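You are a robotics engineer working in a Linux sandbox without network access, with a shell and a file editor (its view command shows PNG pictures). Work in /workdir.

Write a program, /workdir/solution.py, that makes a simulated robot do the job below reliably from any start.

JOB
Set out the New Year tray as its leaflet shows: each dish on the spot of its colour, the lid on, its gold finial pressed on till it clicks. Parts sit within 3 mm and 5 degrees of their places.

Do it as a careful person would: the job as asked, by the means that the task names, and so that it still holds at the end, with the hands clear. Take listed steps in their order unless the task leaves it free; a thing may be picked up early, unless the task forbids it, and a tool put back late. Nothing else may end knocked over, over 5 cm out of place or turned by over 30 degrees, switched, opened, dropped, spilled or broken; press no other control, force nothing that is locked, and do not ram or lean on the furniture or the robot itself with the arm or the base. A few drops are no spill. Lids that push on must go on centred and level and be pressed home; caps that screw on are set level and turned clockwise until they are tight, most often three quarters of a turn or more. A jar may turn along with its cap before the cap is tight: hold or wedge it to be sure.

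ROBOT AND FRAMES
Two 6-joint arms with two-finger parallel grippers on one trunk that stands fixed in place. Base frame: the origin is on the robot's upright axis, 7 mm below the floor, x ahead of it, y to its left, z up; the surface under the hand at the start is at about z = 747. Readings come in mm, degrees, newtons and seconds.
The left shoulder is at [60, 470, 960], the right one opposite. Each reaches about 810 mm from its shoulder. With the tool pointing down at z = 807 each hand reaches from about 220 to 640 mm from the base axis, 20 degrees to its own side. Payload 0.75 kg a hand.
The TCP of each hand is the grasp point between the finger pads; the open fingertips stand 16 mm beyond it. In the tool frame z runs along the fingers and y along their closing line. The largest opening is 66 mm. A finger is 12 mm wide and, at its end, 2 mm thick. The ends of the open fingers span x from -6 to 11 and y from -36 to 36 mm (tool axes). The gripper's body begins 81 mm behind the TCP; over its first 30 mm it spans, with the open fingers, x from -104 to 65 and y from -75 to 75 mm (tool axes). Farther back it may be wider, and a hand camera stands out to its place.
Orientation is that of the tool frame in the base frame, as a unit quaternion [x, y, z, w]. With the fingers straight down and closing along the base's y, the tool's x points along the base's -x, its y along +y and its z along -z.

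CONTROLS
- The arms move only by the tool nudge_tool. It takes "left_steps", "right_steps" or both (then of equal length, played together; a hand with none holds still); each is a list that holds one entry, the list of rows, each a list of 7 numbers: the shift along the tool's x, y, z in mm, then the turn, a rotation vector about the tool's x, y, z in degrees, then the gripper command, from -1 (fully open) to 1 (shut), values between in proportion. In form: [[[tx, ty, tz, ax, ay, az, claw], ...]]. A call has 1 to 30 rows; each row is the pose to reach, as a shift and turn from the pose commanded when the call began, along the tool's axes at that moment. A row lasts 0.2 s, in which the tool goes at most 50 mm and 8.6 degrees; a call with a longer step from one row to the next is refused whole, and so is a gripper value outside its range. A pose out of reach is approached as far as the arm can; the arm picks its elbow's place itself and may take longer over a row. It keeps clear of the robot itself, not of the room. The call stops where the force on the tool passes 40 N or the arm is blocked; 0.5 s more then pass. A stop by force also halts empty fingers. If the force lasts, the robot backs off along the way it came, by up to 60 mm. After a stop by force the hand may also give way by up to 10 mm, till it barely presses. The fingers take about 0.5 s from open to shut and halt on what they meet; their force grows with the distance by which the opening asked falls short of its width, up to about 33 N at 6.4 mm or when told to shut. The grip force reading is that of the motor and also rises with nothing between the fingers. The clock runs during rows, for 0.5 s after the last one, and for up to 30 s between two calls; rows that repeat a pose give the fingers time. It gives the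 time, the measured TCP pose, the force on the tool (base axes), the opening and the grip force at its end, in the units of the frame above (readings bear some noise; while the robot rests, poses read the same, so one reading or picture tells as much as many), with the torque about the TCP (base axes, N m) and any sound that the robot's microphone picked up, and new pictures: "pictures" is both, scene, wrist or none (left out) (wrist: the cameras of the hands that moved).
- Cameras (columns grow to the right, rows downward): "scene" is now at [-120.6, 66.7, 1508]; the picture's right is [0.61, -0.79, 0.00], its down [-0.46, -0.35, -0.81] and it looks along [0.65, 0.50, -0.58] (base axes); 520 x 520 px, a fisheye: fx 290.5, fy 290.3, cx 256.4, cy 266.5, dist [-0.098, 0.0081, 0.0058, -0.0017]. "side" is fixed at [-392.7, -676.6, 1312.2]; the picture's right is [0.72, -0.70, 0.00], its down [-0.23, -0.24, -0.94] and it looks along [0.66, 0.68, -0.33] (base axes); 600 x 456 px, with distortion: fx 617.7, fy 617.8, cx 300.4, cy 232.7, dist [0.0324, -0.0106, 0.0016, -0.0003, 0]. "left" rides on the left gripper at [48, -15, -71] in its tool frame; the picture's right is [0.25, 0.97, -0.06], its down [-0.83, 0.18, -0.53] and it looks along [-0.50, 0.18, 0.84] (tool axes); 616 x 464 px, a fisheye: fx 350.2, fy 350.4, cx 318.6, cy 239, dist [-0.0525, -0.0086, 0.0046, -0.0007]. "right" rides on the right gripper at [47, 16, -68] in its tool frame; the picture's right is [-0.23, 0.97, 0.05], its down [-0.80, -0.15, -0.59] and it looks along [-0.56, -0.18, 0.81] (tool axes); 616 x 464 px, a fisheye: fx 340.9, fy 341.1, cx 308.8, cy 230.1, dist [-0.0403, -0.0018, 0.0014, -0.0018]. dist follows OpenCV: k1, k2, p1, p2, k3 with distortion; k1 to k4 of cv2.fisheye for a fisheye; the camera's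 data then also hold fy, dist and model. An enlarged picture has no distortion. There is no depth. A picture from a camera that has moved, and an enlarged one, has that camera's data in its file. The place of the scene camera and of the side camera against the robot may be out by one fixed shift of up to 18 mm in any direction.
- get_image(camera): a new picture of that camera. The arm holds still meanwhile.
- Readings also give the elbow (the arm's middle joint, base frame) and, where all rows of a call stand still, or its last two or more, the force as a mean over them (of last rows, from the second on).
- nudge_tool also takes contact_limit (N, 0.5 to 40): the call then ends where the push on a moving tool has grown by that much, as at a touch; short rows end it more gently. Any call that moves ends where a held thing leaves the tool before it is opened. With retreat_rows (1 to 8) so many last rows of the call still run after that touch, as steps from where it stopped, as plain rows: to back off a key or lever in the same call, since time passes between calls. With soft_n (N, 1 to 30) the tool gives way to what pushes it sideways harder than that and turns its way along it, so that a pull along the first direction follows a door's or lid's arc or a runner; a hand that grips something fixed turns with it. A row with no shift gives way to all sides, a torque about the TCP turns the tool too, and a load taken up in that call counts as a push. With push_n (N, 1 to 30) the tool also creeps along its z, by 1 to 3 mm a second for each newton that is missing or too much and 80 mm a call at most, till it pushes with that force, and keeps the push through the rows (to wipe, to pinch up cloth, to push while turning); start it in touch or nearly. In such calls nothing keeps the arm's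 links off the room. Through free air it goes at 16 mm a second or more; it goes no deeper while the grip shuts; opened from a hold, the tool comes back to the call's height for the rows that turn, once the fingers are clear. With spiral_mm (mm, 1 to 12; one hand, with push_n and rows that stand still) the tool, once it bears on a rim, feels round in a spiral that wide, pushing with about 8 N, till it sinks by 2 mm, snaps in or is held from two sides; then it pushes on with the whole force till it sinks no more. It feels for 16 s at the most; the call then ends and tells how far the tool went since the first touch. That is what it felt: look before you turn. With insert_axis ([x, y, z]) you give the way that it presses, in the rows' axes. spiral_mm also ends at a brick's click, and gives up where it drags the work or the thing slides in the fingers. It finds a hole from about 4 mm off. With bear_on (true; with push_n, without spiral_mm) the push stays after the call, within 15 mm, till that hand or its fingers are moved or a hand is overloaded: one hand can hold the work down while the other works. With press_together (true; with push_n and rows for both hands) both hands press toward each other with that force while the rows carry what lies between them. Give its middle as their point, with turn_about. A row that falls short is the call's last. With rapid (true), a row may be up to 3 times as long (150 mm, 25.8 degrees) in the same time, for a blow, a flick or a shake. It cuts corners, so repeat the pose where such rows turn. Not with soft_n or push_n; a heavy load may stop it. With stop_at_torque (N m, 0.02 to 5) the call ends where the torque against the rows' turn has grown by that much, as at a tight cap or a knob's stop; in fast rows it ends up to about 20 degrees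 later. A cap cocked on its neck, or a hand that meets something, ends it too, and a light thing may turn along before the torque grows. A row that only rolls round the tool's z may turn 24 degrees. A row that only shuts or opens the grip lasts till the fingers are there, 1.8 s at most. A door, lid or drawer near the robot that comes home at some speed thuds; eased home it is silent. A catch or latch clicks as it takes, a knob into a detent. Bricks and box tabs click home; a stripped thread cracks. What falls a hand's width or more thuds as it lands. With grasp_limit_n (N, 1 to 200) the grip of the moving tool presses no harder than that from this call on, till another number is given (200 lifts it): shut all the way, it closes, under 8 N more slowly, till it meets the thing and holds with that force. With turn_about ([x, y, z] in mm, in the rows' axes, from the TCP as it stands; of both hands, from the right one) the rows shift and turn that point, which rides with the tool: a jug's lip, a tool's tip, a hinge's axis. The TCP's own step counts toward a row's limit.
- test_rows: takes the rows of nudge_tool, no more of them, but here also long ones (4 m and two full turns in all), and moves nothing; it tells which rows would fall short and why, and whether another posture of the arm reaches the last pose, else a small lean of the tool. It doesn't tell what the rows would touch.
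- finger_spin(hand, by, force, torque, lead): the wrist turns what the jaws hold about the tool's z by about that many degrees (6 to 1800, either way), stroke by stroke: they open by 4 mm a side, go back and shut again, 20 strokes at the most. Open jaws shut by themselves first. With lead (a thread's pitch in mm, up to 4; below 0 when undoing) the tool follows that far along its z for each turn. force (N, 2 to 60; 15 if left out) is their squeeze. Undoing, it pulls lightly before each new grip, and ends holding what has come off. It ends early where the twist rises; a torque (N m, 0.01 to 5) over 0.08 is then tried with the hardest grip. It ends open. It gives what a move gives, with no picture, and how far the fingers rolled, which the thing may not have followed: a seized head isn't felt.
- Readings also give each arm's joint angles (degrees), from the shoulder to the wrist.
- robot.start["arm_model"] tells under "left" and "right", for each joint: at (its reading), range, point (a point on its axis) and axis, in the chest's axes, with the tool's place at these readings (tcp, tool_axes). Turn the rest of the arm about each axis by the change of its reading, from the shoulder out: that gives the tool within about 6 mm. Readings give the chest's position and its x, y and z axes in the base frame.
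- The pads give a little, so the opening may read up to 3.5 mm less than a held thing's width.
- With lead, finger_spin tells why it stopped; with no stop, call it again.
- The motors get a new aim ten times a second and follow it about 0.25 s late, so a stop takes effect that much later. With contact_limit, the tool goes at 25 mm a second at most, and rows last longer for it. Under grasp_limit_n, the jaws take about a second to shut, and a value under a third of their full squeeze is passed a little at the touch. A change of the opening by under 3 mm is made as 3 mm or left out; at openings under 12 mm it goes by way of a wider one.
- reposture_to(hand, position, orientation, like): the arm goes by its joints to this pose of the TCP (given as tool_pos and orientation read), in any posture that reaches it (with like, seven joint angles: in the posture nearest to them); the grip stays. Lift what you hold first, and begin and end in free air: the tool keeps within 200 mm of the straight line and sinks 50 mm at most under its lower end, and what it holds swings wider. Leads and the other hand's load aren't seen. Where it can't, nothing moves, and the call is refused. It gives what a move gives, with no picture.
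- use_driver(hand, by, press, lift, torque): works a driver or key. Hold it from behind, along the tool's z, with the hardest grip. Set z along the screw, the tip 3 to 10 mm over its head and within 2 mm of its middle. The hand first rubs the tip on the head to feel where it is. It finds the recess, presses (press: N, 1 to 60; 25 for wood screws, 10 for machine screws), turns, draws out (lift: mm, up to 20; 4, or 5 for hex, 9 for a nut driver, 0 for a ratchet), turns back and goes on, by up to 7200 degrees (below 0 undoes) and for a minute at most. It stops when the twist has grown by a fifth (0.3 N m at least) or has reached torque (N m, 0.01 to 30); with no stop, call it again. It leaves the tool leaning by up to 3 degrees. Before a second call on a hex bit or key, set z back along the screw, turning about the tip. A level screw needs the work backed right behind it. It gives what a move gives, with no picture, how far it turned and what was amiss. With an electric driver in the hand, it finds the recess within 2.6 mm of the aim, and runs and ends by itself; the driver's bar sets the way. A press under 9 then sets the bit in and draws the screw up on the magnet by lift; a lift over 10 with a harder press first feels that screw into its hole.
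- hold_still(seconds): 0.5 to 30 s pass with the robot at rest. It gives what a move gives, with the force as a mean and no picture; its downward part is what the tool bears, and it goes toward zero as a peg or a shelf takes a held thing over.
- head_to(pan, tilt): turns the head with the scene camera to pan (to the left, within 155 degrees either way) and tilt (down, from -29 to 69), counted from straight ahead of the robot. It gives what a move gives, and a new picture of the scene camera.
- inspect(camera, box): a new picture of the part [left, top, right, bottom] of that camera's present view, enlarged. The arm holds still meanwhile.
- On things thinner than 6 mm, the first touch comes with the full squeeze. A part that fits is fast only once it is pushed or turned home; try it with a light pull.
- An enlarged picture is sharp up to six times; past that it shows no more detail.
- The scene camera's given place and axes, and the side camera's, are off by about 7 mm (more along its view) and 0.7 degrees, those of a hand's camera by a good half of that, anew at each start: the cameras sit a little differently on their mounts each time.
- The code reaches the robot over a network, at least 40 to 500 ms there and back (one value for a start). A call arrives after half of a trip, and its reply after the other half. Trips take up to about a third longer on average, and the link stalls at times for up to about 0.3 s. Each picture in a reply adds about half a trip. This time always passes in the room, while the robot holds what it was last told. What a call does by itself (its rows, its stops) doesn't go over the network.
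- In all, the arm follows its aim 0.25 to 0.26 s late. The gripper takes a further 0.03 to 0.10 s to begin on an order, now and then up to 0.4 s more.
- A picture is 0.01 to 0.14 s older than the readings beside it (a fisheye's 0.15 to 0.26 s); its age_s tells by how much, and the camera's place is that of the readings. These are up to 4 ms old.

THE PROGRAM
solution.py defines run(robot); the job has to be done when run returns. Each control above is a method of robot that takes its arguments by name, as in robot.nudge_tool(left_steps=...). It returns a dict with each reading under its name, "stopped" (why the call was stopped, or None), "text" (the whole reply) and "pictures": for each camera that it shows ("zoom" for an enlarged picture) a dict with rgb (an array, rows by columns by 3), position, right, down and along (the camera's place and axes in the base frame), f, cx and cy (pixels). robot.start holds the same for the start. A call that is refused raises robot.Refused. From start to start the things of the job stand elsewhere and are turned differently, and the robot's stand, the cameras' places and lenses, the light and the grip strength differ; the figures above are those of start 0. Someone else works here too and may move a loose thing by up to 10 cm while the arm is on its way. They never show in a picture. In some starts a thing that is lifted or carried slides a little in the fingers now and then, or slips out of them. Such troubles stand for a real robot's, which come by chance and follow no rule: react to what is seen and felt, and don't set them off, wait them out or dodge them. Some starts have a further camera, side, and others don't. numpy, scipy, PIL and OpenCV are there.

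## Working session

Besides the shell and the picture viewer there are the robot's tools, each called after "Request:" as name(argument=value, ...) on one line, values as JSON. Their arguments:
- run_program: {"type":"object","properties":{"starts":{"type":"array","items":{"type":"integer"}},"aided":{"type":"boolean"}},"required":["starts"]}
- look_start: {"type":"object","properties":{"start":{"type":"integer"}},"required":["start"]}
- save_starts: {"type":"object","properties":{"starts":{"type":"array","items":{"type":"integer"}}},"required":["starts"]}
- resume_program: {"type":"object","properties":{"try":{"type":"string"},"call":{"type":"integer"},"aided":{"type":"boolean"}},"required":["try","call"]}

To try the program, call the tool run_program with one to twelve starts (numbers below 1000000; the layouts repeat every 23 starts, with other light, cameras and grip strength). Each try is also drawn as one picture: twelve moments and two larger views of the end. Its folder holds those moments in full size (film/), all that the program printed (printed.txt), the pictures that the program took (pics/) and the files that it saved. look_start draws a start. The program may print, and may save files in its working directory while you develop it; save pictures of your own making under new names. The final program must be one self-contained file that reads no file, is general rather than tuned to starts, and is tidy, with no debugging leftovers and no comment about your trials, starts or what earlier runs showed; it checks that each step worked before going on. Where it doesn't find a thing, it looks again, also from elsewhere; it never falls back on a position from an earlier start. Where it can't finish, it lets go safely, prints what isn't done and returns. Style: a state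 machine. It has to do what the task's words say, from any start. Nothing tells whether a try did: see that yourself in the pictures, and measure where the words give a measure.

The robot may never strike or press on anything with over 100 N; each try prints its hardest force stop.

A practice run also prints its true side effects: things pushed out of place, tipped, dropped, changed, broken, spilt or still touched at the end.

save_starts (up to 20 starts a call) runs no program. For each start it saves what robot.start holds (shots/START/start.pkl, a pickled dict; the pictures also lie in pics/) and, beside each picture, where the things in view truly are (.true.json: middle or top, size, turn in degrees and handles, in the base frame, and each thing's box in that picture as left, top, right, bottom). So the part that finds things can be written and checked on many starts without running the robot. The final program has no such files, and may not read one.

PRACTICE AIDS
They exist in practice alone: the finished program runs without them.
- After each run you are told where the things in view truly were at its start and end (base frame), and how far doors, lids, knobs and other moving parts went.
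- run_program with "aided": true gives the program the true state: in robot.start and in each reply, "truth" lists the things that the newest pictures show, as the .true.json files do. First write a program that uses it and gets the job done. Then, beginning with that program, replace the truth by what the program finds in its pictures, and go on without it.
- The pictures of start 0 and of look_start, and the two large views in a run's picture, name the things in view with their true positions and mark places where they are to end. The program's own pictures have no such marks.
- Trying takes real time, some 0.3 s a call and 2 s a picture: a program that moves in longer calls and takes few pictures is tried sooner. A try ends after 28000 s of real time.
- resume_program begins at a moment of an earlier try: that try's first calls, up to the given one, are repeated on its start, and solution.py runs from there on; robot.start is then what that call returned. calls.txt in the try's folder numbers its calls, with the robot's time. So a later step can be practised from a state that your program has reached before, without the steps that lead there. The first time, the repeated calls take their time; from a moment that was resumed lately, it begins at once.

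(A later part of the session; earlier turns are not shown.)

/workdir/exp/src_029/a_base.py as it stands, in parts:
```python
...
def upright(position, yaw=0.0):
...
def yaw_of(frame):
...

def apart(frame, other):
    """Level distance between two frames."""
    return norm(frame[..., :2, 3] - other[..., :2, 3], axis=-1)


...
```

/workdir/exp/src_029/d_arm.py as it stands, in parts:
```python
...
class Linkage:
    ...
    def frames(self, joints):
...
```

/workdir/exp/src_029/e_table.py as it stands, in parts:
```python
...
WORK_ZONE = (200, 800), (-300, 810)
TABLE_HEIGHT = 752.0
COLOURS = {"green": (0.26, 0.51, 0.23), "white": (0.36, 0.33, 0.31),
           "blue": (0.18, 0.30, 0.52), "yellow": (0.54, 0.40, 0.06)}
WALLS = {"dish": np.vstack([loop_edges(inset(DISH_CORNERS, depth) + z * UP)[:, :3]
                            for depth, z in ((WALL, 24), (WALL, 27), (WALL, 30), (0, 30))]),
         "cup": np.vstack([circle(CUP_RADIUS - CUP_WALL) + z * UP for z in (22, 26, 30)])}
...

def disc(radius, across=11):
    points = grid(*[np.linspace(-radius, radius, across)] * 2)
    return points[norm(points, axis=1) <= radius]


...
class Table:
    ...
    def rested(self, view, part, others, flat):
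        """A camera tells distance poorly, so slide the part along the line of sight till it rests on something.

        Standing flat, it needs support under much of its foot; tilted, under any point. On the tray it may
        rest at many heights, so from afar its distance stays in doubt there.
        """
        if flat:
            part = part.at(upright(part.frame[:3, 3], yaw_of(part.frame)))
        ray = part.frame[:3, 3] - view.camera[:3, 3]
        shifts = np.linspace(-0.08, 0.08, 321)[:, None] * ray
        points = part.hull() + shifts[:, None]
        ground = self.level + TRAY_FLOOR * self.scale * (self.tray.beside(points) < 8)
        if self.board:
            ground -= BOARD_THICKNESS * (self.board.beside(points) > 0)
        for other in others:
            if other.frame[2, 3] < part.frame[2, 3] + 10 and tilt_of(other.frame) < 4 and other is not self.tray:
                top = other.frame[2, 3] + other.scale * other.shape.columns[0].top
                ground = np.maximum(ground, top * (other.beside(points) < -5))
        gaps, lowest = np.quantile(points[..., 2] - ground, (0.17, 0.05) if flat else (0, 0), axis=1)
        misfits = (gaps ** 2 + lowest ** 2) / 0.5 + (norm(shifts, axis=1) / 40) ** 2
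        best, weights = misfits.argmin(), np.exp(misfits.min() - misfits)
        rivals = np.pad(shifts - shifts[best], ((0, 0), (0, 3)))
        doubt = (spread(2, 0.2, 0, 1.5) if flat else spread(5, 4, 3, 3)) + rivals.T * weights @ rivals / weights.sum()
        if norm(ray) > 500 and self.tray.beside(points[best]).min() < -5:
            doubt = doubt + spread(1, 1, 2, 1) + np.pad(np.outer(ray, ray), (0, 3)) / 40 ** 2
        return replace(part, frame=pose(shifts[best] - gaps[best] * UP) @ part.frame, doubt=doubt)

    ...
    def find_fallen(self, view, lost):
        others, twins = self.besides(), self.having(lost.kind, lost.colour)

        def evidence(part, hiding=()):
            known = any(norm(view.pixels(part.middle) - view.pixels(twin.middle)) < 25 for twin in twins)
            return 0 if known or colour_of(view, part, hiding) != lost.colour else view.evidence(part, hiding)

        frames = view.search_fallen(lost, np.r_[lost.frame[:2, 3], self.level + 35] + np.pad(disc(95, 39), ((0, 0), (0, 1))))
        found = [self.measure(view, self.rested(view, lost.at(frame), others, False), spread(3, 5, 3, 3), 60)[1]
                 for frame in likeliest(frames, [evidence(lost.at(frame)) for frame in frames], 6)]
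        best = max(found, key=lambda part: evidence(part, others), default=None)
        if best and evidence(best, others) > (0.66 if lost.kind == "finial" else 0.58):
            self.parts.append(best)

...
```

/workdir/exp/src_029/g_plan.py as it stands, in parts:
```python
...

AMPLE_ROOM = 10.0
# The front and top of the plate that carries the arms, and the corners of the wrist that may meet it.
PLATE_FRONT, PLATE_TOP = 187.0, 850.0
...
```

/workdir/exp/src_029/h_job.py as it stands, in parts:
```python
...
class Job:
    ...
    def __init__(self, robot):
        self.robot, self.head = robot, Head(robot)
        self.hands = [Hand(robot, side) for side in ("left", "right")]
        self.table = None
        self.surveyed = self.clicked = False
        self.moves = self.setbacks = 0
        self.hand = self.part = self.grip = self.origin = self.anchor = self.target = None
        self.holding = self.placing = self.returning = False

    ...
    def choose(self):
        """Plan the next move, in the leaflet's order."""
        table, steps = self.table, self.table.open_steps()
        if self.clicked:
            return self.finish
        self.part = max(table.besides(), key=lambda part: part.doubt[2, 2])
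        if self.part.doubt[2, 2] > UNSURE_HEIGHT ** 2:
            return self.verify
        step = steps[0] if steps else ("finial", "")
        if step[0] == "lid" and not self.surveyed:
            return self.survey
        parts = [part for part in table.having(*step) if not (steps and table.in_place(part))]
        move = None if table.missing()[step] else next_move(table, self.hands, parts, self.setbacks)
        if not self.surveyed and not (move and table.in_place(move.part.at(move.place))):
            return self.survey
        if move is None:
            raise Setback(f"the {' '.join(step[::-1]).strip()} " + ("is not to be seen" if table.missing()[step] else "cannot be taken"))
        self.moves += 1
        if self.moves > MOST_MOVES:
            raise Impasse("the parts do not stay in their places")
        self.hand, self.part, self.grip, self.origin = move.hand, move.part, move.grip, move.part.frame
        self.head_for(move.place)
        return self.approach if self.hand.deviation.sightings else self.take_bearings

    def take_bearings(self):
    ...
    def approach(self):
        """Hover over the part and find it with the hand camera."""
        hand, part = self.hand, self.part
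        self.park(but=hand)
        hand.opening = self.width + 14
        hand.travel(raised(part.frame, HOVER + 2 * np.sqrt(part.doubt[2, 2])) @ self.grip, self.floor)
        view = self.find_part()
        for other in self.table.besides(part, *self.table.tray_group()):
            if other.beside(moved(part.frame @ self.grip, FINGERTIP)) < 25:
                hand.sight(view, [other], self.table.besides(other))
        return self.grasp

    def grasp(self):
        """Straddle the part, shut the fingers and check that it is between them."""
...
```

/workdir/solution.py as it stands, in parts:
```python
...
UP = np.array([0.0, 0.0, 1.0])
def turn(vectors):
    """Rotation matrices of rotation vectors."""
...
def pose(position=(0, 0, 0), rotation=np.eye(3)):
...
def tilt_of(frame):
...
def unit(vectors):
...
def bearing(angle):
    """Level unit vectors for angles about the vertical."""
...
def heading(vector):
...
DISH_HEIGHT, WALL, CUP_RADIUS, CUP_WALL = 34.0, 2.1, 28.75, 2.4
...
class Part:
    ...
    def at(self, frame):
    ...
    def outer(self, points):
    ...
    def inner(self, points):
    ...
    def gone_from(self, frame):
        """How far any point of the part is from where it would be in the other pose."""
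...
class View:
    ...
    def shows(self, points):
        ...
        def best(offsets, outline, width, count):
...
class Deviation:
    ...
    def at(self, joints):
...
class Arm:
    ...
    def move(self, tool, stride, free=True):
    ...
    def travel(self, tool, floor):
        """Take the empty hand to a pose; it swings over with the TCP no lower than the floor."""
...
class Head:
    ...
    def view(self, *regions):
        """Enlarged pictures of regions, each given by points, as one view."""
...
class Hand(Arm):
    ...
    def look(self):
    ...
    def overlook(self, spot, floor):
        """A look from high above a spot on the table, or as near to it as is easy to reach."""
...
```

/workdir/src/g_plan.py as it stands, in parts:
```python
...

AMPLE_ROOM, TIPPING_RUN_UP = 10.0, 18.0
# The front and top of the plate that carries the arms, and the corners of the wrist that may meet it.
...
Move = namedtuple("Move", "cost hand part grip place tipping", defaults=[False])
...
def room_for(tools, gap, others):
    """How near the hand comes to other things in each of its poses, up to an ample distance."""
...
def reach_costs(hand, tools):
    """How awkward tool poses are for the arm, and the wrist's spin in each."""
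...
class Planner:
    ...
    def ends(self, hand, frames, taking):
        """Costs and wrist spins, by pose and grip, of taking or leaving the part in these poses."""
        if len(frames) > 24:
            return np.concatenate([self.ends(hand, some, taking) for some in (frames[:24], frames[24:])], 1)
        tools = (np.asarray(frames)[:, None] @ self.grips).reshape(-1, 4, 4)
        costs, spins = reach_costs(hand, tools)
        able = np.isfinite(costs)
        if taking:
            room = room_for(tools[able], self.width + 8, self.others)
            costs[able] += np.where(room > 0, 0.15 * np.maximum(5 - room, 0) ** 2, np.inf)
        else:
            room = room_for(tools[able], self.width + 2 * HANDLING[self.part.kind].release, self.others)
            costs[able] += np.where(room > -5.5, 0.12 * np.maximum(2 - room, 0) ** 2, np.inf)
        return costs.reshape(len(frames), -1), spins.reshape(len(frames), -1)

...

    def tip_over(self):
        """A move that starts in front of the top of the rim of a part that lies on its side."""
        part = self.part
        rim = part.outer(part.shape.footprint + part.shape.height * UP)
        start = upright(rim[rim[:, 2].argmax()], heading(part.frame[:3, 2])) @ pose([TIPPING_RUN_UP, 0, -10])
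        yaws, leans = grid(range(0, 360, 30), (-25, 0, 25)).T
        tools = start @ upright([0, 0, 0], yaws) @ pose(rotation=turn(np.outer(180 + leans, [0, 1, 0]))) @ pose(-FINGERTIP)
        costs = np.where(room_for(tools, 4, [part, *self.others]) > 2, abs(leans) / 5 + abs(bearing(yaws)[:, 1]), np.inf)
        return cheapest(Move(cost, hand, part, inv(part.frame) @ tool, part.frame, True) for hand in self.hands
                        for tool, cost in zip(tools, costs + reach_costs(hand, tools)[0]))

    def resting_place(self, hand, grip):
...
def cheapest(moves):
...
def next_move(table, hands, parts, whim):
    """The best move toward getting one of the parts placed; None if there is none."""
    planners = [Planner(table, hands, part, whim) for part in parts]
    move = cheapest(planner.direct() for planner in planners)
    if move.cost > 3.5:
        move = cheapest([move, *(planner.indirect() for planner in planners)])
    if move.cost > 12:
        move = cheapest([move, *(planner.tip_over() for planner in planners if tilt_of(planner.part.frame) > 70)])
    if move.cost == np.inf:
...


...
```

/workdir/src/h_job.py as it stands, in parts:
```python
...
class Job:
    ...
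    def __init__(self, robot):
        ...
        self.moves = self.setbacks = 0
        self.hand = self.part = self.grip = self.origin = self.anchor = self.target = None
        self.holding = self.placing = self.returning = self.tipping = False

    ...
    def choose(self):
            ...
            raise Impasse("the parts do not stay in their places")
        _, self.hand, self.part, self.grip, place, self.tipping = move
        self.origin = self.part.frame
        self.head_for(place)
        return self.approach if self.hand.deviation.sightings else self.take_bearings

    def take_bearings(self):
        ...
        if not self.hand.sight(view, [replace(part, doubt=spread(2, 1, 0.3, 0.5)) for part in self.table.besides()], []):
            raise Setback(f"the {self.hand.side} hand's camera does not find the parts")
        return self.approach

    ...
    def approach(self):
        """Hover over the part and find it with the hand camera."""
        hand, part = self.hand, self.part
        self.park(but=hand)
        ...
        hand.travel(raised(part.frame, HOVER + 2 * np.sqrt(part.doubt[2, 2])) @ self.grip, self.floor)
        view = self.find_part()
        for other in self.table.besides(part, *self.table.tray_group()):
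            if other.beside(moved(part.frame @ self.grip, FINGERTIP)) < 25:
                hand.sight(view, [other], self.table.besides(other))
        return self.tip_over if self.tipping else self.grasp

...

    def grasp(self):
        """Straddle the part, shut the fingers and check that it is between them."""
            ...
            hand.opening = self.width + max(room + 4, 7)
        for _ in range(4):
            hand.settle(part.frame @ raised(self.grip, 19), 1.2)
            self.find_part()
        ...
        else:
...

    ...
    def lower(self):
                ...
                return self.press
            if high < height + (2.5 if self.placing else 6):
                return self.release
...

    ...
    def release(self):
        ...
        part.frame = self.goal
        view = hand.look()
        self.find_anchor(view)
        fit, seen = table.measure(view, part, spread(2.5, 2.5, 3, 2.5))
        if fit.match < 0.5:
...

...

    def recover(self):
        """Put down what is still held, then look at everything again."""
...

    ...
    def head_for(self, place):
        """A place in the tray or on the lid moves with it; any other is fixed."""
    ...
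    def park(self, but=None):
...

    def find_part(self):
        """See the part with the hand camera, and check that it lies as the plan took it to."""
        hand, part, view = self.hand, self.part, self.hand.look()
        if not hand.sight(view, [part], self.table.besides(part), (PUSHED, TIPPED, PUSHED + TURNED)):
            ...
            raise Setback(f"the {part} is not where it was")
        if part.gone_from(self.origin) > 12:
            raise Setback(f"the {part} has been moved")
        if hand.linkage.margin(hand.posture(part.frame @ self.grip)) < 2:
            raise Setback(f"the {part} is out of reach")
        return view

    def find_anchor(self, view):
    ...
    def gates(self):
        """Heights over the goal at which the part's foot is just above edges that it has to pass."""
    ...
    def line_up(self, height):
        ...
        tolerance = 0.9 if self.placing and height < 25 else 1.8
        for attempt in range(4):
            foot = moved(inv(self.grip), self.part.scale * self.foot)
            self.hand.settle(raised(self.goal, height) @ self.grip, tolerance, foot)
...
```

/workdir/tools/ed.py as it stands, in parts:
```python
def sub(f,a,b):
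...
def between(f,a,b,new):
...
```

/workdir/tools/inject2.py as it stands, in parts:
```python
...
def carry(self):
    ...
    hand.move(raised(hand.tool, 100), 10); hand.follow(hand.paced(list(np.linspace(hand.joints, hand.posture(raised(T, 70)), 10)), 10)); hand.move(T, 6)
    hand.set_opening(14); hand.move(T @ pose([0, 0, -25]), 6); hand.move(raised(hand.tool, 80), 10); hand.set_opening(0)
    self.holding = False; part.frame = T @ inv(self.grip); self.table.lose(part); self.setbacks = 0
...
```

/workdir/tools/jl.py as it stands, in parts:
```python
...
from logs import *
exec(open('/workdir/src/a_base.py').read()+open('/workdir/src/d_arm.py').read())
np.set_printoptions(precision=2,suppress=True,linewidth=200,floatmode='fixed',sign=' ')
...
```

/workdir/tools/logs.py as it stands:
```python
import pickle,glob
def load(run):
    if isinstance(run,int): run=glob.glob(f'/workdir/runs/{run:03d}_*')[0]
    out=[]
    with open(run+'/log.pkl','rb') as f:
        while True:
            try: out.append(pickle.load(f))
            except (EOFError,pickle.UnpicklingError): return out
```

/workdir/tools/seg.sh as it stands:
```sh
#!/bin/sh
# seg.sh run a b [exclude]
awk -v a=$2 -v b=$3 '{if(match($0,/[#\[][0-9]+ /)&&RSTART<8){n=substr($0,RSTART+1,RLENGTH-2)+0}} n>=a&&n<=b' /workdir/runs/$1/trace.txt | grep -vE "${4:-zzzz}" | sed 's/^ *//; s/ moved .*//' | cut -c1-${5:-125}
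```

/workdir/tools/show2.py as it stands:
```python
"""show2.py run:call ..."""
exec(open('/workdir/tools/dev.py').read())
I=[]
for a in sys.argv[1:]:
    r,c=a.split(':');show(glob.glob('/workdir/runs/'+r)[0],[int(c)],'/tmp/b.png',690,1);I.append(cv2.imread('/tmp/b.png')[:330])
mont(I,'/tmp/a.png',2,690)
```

```bash
cd /workdir && export OMP_NUM_THREADS=1 OPENBLAS_NUM_THREADS=1 && cat > /tmp/e.py <<'E'
exec(open('/workdir/tools/ed.py').read())
sub('e_table.py','''def disc(radius''','''def right_way_round(view, part):
    """The pose of a part that may lie on its side. Its outline hardly tells foot from mouth, but only the foot is plain."""
    middle = DISH_HEIGHT / 2 * UP
    facing = unit(part.inner(view.camera[:3, 3]) - middle)[2]
    face = part.outer(np.pad(disc(17), ((0, 0), (0, 1))) + (1 + np.sign(facing)) * middle)
    face = face[view.shows(face)]
    if part.kind not in WALLS or tilt_of(part.frame) < ON_ITS_SIDE or abs(facing) < 0.25 or len(face) < 30:
        return part.frame
    colours = view.colours(face)
    usual = np.median(colours, 0)
    plain = np.quantile(norm(colours - usual, axis=1), 0.8) < 0.18 * norm(usual)
    return part.frame @ pose(part.height * UP, turn([180, 0, 0])) if plain == (facing > 0) else part.frame


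def disc(radius''')
sub('e_table.py','''TABLE_HEIGHT = 752.0
''','''TABLE_HEIGHT = 752.0
ON_ITS_SIDE = 70.0
''')
sub('e_table.py','''            self.parts.append(best)''','''            self.parts.append(best.at(right_way_round(view, best)))''')
sub('g_plan.py','frame) > 70)','frame) > ON_ITS_SIDE)')
sub('g_plan.py','''abs(leans) / 5 + abs(bearing(yaws)[:, 1]), np.inf)''','''abs(leans) / 8 + 4 * tools[:, :3, 2] @ start[:3, 0]
                         + abs(bearing(yaws)[:, 1]), np.inf)''')
sub('h_job.py','''        if part.gone_from(self.origin) > 12:''','''        part.frame = right_way_round(view, part)
        if part.gone_from(self.origin) > 12:''')
sub('h_job.py','''    def find_part(self):''','''    def find_part(self, view):''')
sub('h_job.py','''hand, part, view = self.hand, self.part, self.hand.look()''','''hand, part = self.hand, self.part''')
sub('h_job.py','''is out of reach")
        return view
''','''is out of reach")
''')
sub('h_job.py','''        view = self.find_part()
''','''        view = hand.look()
        self.find_part(view)
''')
sub('h_job.py','''            self.find_part()
''','''            self.find_part(hand.look())
''')
between('h_job.py','''        return self.tip_over if''','''    def grasp(self)''','''        return self.grasp

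''')
sub('h_job.py','''    def recover(self):''','''    def tip_over(self):
        """Push a part that lies on its side back onto its foot, then see how it stands."""
        hand, part = self.hand, self.part
        self.park(but=hand)
        self.find_part(hand.overlook(np.r_[part.middle[:2], self.table.level], self.floor))
        self.surveyed, hand.opening, start = False, TIPPING_GAP, part.frame @ self.grip
        hand.travel(start, self.floor)
        hand.move(pose(-(TIPPING_RUN_UP + part.height) * bearing(heading(part.frame[:3, 2]))) @ start, 4, free=False)
        return self.survey

    def recover(self):''')
sub('h_job.py','''self.returning = self.tipping = False''','''self.returning = False''')
sub('h_job.py','''self.anchor = self.target = None''','''self.anchor = self.target = self.first_step = None''')
sub('h_job.py','''        _, self.hand, self.part, self.grip, place, self.tipping = move
        self.origin = self.part.frame
        self.head_for(place)
        return self.approach if''','''        self.hand, self.part, self.grip, self.origin = move.hand, move.part, move.grip, move.part.frame
        self.head_for(move.place)
        self.first_step = self.tip_over if move.tipping else self.approach
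        return self.first_step if''')
sub('h_job.py','''does not find the parts")
        return self.approach''','''does not find the parts")
        return self.first_step''')
sub('g_plan.py','''AMPLE_ROOM, TIPPING_RUN_UP = 10.0, 18.0''','''AMPLE_ROOM = 10.0
TIPPING_RUN_UP, TIPPING_GAP = 18.0, 6.0''')
between('g_plan.py','''        costs = np.where(room_for(tools, 4,''','''        return cheapest(Move(cost, hand, part, inv''','''        costs = abs(leans) / 8 + abs(bearing(yaws)[:, 1]) + 4 * tools[:, :3, 2] @ start[:3, 0]
        costs[room_for(tools, TIPPING_GAP, [part, *self.others]) < 2] = np.inf
''')
E
python /tmp/e.py; sed -i 's/hand.move(raised(hand.tool, 80), 10); hand.set_opening(0)/hand.move(raised(hand.tool, 80), 10)/; s/pose(\[0, 0, -25\])/pose([0, 0, -40])/; /^_tip/d' tools/inject2.py; ./build.sh; (echo "SEED=0; KEYS=[('dish',c) for c in COLOURS]"; cat tools/inject2.py) >> solution.py; sed -i 's/if move.cost > 12:/if move.cost > 2:/' solution.py; rm -rf runs/023_* runs/027_*
```

```text
2160 solution.py
```

Request:
run_program(starts=[7,12,3,18], aided=true)

```text
start 7: the program ran to its end; ended at 1074 s after 584 calls; force stops 0; side effects: none; picture: runs/031_start7/film.png
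truly, at the start (base frame, mm): new year tray middle [486.0, 277.0, 771.0], turned -82.0 degrees; candy cup middle [440.0, -21.0, 777.0], turned -36.0 degrees; peanut roll dish middle [435.0, 83.0, 777.0], turned 85.0 degrees; roast peanut dish middle [331.0, -2.0, 777.0], turned -49.0 degrees; sesame ball dish middle [574.0, 94.0, 777.0], turned -54.0 degrees; green pea dish middle [465.0, -97.0, 777.0], turned 77.0 degrees; peanut roll dish middle [547.0, -120.0, 777.0], turned 12.0 degrees; roast peanut dish middle [345.0, -106.0, 777.0], turned 96.0 degrees; sesame ball dish middle [550.0, -32.0, 777.0], turned 125.0 degrees; green pea dish middle [299.0, 78.0, 777.0], turned 1.0 degrees; window lid middle [499.0, 516.0, 789.0], turned -111.0 degrees; lid finial middle [340.0, 342.0, 775.0], turned 175.0 degrees; new year tray board middle [463.0, 235.0, 754.0], turned -92.0 degrees; new year tray leaflet middle [762.0, 264.0, 880.0], turned -88.0 degrees
truly, at the end (base frame, mm): new year tray middle [490.0, 274.0, 771.0], turned -82.0 degrees; candy cup middle [489.0, 274.0, 786.0], turned 35.0 degrees; peanut roll dish middle [479.0, 342.0, 786.0], turned 98.0 degrees; roast peanut dish middle [545.0, 233.0, 786.0], turned -37.0 degrees; sesame ball dish middle [422.0, 264.0, 786.0], turned -172.0 degrees; green pea dish middle [532.0, 328.0, 786.0], turned 53.0 degrees; peanut roll dish middle [500.0, 206.0, 786.0], turned -82.0 degrees; roast peanut dish middle [434.0, 314.0, 786.0], turned 143.0 degrees; sesame ball dish middle [558.0, 283.0, 786.0], turned 8.0 degrees; green pea dish middle [449.0, 218.0, 786.0], turned -127.0 degrees; window lid middle [490.0, 274.0, 798.0], turned -142.0 degrees; lid finial middle [490.0, 274.0, 829.0], turned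 162.0 degrees

start 12: the program ran to its end; ended at 1077 s after 482 calls; force stops 0; side effects: none; picture: runs/031_start12/film.png
truly, at the start (base frame, mm): new year tray middle [478.0, 296.0, 755.0], turned -94.0 degrees; candy cup middle [442.0, 51.0, 761.0], turned -97.0 degrees; peanut roll dish middle [340.0, -53.0, 761.0], turned -81.0 degrees; roast peanut dish middle [479.0, 113.0, 761.0], turned 0.0 degrees; sesame ball dish middle [354.0, 45.0, 761.0], turned 47.0 degrees; green pea dish middle [570.0, 16.0, 761.0], turned -85.0 degrees; peanut roll dish middle [453.0, -57.0, 761.0], turned -121.0 degrees; roast peanut dish middle [578.0, 108.0, 761.0], turned 13.0 degrees; sesame ball dish middle [354.0, 155.0, 761.0], turned 141.0 degrees; green pea dish middle [537.0, -95.0, 761.0], turned 86.0 degrees; window lid middle [533.0, 654.0, 774.0], turned -143.0 degrees; lid finial middle [319.0, 252.0, 759.0], turned 38.0 degrees; new year tray board middle [468.0, 280.0, 737.0], turned -93.0 degrees
truly, at the end (base frame, mm): new year tray middle [478.0, 296.0, 755.0], turned -95.0 degrees; candy cup middle [477.0, 296.0, 770.0], turned -47.0 degrees; peanut roll dish middle [473.0, 226.0, 770.0], turned -95.0 degrees; roast peanut dish middle [523.0, 243.0, 770.0], turned -50.0 degrees; sesame ball dish middle [548.0, 290.0, 770.0], turned -5.0 degrees; green pea dish middle [570.0, 16.0, 761.0], turned -85.0 degrees; peanut roll dish middle [485.0, 366.0, 770.0], turned 85.0 degrees; roast peanut dish middle [433.0, 349.0, 770.0], turned 130.0 degrees; sesame ball dish middle [409.0, 301.0, 770.0], turned 176.0 degrees; green pea dish middle [319.0, 7.0, 761.0], turned 31.0 degrees; window lid middle [533.0, 654.0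, 774.0], turned -143.0 degrees; lid finial middle [319.0, 252.0, 759.0], turned 38.0 degrees
Not done: yellow dish, lid, finial

start 3: the program ran to its end; ended at 781 s after 458 calls; force stops 0; side effects: none; picture: runs/031_start3/film.png
truly, at the start (base frame, mm): new year tray middle [447.0, 362.0, 756.0], turned -84.0 degrees; candy cup middle [423.0, 116.0, 762.0], turned 12.0 degrees; peanut roll dish middle [546.0, 171.0, 762.0], turned 150.0 degrees; roast peanut dish middle [296.0, -22.0, 762.0], turned -79.0 degrees; sesame ball dish middle [541.0, 81.0, 762.0], turned 111.0 degrees; green pea dish middle [559.0, -19.0, 762.0], turned 15.0 degrees; peanut roll dish middle [260.0, 336.0, 762.0], turned -16.0 degrees; roast peanut dish middle [311.0, 99.0, 762.0], turned 69.0 degrees; sesame ball dish middle [280.0, 231.0, 762.0], turned -23.0 degrees; green pea dish middle [453.0, 3.0, 762.0], turned 76.0 degrees; window lid middle [365.0, 686.0, 773.0], turned -61.0 degrees; lid finial middle [244.0, 445.0, 759.0], turned -94.0 degrees; new year tray board middle [418.0, 333.0, 739.0], turned -85.0 degrees
truly, at the end (base frame, mm): new year tray middle [447.0, 363.0, 756.0], turned -84.0 degrees; candy cup middle [447.0, 363.0, 770.0], turned 37.0 degrees; peanut roll dish middle [453.0, 298.0, 769.0], turned -84.0 degrees; roast peanut dish middle [498.0, 322.0, 769.0], turned -39.0 degrees; sesame ball dish middle [512.0, 369.0, 769.0], turned 6.0 degrees; green pea dish middle [487.0, 414.0, 769.0], turned 52.0 degrees; peanut roll dish middle [439.0, 427.0, 769.0], turned 97.0 degrees; roast peanut dish middle [397.0, 403.0, 769.0], turned 141.0 degrees; sesame ball dish middle [383.0, 356.0, 769.0], turned -174.0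 degrees; green pea dish middle [406.0, 312.0, 769.0], turned -129.0 degrees; window lid middle [447.0, 363.0, 781.0], turned -108.0 degrees; lid finial middle [447.0, 363.0, 810.0], turned -92.0 degrees

start 18: the program ran to its end; ended at 1489 s after 539 calls; force stops 0; side effects: festive dish6 on the floor; picture: runs/031_start18/film.png
truly, at the start (base frame, mm): new year tray middle [472.0, 230.0, 756.0], turned -79.0 degrees; candy cup middle [439.0, -7.0, 763.0], turned 98.0 degrees; peanut roll dish middle [555.0, 67.0, 763.0], turned -177.0 degrees; roast peanut dish middle [330.0, -9.0, 763.0], turned -157.0 degrees; sesame ball dish middle [573.0, -35.0, 763.0], turned 142.0 degrees; green pea dish middle [334.0, 75.0, 763.0], turned 78.0 degrees; peanut roll dish middle [457.0, -122.0, 763.0], turned -28.0 degrees; roast peanut dish middle [448.0, 63.0, 763.0], turned 160.0 degrees; sesame ball dish middle [571.0, -122.0, 763.0], turned 115.0 degrees; green pea dish middle [344.0, -126.0, 763.0], turned -121.0 degrees; window lid middle [468.0, 534.0, 775.0], turned 144.0 degrees; lid finial middle [461.0, 381.0, 760.0], turned -44.0 degrees; new year tray board middle [442.0, 219.0, 738.0], turned -88.0 degrees
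truly, at the end (base frame, mm): new year tray middle [473.0, 230.0, 756.0], turned -79.0 degrees; candy cup middle [472.0, 230.0, 771.0], turned 142.0 degrees; peanut roll dish middle [460.0, 298.0, 771.0], turned 101.0 degrees; roast peanut dish middle [530.0, 190.0, 771.0], turned -34.0 degrees; sesame ball dish middle [573.0, -35.0, 763.0], turned 142.0 degrees; green pea dish middle [334.0, 75.0, 763.0], turned 78.0 degrees; peanut roll dish middle [486.0, 160.0, 771.0], turned -79.0 degrees; roast peanut dish middle [415.0, 270.0, 771.0], turned 146.0 degrees; sesame ball dish middle [532.0, -62.0, 11.0], turned -144.0 degrees; green pea dish middle [344.0, -126.0, 763.0], turned -121.0 degrees; window lid middle [468.0, 534.0, 775.0], turned 144.0 degrees; lid finial middle [461.0, 381.0, 760.0], turned -44.0 degrees
Not done: blue dish, yellow dish, lid, finial
```

```bash
cd /workdir && export OMP_NUM_THREADS=1 OPENBLAS_NUM_THREADS=1 && python tools/audit.py 031 12; for s in 7 12 3 18; do echo == $s; grep -E 'INJ|tip_over|trace|thud' runs/031_start$s/trace.txt | uniq -c | cut -c1-100 | head -16; done
```

```text
== 031_start12 NOT DONE worst 400.2 yellow dish, yaw 55, tilt 1; F (12, 472, 'lower yellow dish') moves 13
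   tilts: #349 lift yel 20°; #377 lift yel 20°; #402 lift yel 20°; #427 lift yel 19°
   #61 carry: left arm stopped: out of reach; #61 carry: there is no way to carry green dish; #174 DROP white dish on its side; #189 tip_over: white dish has been moved; #326 DROP yellow dish on its side; #349 carry: there is no way to carry yellow dish; #349 carry: there is no way to carry yellow dish; #377 carry: there is no way to carry yellow dish; #377 carry: there is no way to carry yellow dish; #402 carry: there is no way to carry yellow dish; #402 carry: there is no way to carry yellow dish; #450 lower: yellow dish does not go down into its place
== 031_start18 NOT DONE worst 819.5 blue dish, yaw 49, tilt 0; F (11, 45, 'press cup') moves 7
   by: #68 white dish moved 15 in survey green dish
   #60 DROP green dish on its side; #237 DROP blue dish on its side; #279 choose: blue dish is not to be seen; #316 choose: blue dish is not to be seen; #353 choose: blue dish is not to be seen; #390 choose: blue dish is not to be seen; #427 choose: blue dish is not to be seen; #464 choose: blue dish is not to be seen; #501 choose: blue dish is not to be seen; #538 choose: blue dish is not to be seen
== 031_start3 DONE worst 1.6 green dish, yaw 1, tilt 2; F (17, 452, 'press finial') moves 15
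   #58 DROP green dish on its side; #162 DROP white dish on its side; #224 DROP blue dish on its side; #301 DROP yellow dish on its side
== 031_start7 DONE worst 1.8 white dish, yaw 0, tilt 0; F (27, 578, 'press finial') moves 17
   by: #172 tray moved 3 in lower green dish
   #61 DROP green dish on its side; #223 DROP white dish on its side; #293 DROP blue dish on its side; #414 DROP yellow dish on its side
== 7
      1 Setback in carry: INJECTED drop of the green dish on its side
      1 Setback in carry: INJECTED drop of the white dish on its side
      1      trace white dish -> [('370.5 -116.3 780.0', 89, 0.8)]
      1   #236 tip_over
      1 Setback in carry: INJECTED drop of the blue dish on its side
      1      trace blue dish -> [('540.5 71.3 789.4', 88, 0.73)]
      1   #306 tip_over
      1 Setback in carry: INJECTED drop of the yellow dish on its side
== 12
      1 Setback in carry: INJECTED drop of the white dish on its side
      1      trace white dish -> [('569.8 123.6 778.5', 89, 0.82)]
      1   #187 tip_over
      1 Setback in tip_over: the white dish has been moved
      1   #196 tip_over
      1 Setback in carry: INJECTED drop of the yellow dish on its side
      1      trace yellow dish -> [('520.2 -130.8 757.6', 20, 0.79)]
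== 3
      1 Setback in carry: INJECTED drop of the green dish on its side
      1 Setback in carry: INJECTED drop of the white dish on its side
      1      trace white dish -> [('323.2 114.2 777.5', 89, 0.83)]
      1   #175 tip_over
      1 Setback in carry: INJECTED drop of the blue dish on its side
      1 Setback in carry: INJECTED drop of the yellow dish on its side
== 18
      1 Setback in carry: INJECTED drop of the green dish on its side
      1 Setback in carry: INJECTED drop of the blue dish on its side
      1    [244 nudge_tool] heard: thud, thud
     80      trace blue dish -> []
```

```bash
cd /workdir && export OMP_NUM_THREADS=1 OPENBLAS_NUM_THREADS=1 && tools/seg.sh 031_start12 415 482 'discover|held' 140 | head -60; python tools/show2.py 031_start12:434 031_start12:437 >/dev/null 2>&1; grep -n get_image runs/031_start12/calls.txt | awk -F: '$1>428 && $1<445' | cut -c1-50
```

```text
#415 choose
MOVE yellow dish by right from [530.1 -125.0 741.2] to [310.0 0.0 744.3] placing False lean 0 site [-12.8 -19.7 26.1]
#415 approach
#418 sight yellow dish ok m0.93 n238 sur [1.0 5.5 4.7 -0.7 0.4 0.2]
#418 grasp
#420 settle 2 calls left 1.1 [-1.0 -0.0 -0.7 0.0 0.1 0.1]
#421 sight yellow dish ok m0.95 n218 sur [1.5 0.7 0.5 0.4 -0.1 0.0]
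#422 settle 1 calls left 0.5 [0.1 0.5 0.2 0.0 -0.1 0.1]
#423 sight yellow dish ok m0.90 n222 sur [0.1 0.3 0.4 0.1 0.0 0.0]
#425 lift
#427 carry
#431 OFF [0.6 -0.7 48.1 0.1 -0.4 0.2]
#431 lower
#432 settle 1 calls left 0.4 [0.1 0.3 0.0 0.1 -0.0 -0.0]
#433 OFF [-0.3 0.4 39.5 0.1 -0.2 0.0]
#435 OFF [0.7 2.8 6.8 0.3 0.3 0.4]
#437 settle 1 calls left 0.6 [-0.7 -0.0 -0.4 0.0 -0.0 -0.2]
#438 OFF [-0.9 0.3 39.1 0.2 0.0 -0.3]
#440 OFF [0.8 2.2 6.6 0.5 -0.0 0.4]
#442 settle 1 calls left 1.2 [-0.3 1.0 0.2 0.1 -0.1 0.1]
#443 OFF [-0.5 1.3 39.6 0.2 -0.1 -0.0]
#445 OFF [0.2 2.1 6.7 0.5 0.2 0.1]
#447 settle 1 calls left 0.8 [-0.4 0.6 0.9 0.2 -0.1 -0.0]
#448 OFF [-0.5 0.7 40.3 0.1 -0.0 0.1]
#450 OFF [-0.6 1.6 6.7 0.2 0.2 0.5]
Setback in lower: the yellow dish does not go down into its place
#451 recover
#451 carry
#454 OFF [-0.2 0.6 47.6 0.2 -0.0 0.1]
#454 lower
#455 settle 1 calls left 0.4 [-0.1 -0.1 -0.8 -0.1 0.1 -0.0]
#456 OFF [-0.4 -0.3 38.7 -0.1 0.0 0.1]
#458 OFF [0.1 1.8 6.4 0.2 0.1 0.6]
#460 settle 1 calls left 0.5 [-0.4 0.1 -0.5 -0.2 0.0 0.1]
#461 OFF [-0.9 0.3 38.9 0.1 0.1 -0.0]
#463 OFF [-0.5 1.8 6.5 0.3 0.1 0.3]
#465 settle 1 calls left 0.8 [-0.5 0.4 -0.3 0.2 -0.2 0.2]
#466 OFF [-0.5 0.6 39.3 0.1 -0.1 0.1]
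#468 OFF [0.4 2.6 6.6 0.6 -0.1 0.3]
#470 settle 1 calls left 1.5 [-0.9 0.6 0.6 0.3 -0.0 0.2]
#471 OFF [-1.2 1.0 40.2 0.3 0.0 0.1]
#473 OFF [-0.7 0.9 6.1 -0.1 0.1 0.3]
Setback in lower: the yellow dish does not go down into its place
#474 finish
Not done: yellow dish, lid, finial
431:431 956.6 s get_image
433:433 959.7 s get_image
435:435 965.2 s get_image
438:438 972.0 s get_image
440:440 977.5 s get_image
443:443 984.3 s get_image
```

```bash
cd /workdir && export OMP_NUM_THREADS=1 OPENBLAS_NUM_THREADS=1 && cat > /tmp/e.py <<'E'
exec(open('/workdir/tools/ed.py').read())
sub('h_job.py','''        for _ in range(4):
            for height in self.gates():''','''        for attempt in range(4):
            for height in self.gates():''')
sub('h_job.py','''(2.5 if self.placing else 6)''','''(2.5 if self.placing else 6 + 3 * attempt)''')
sub('a_base.py','''def apart(''','''def levelled(frame):
    return upright(frame[:3, 3], yaw_of(frame))


def apart(''')
sub('e_table.py','''part.at(upright(part.frame[:3, 3], yaw_of(part.frame)))''','''part.at(levelled(part.frame))''')
sub('g_plan.py','''        able = np.isfinite(costs)
''','''        if tilt_of(frames[0]) > 4:
            costs = np.maximum(costs, reach_costs(hand, np.vstack([levelled(frame) @ self.grips for frame in frames]))[0])
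        able = np.isfinite(costs)
''')
E
python /tmp/e.py; ./build.sh; rm -rf runs/030_* runs/026_start1* runs/026_start2*; pip list 2>/dev/null | grep -iE 'flake|lint|ruff'
```

```text
2166 solution.py
```

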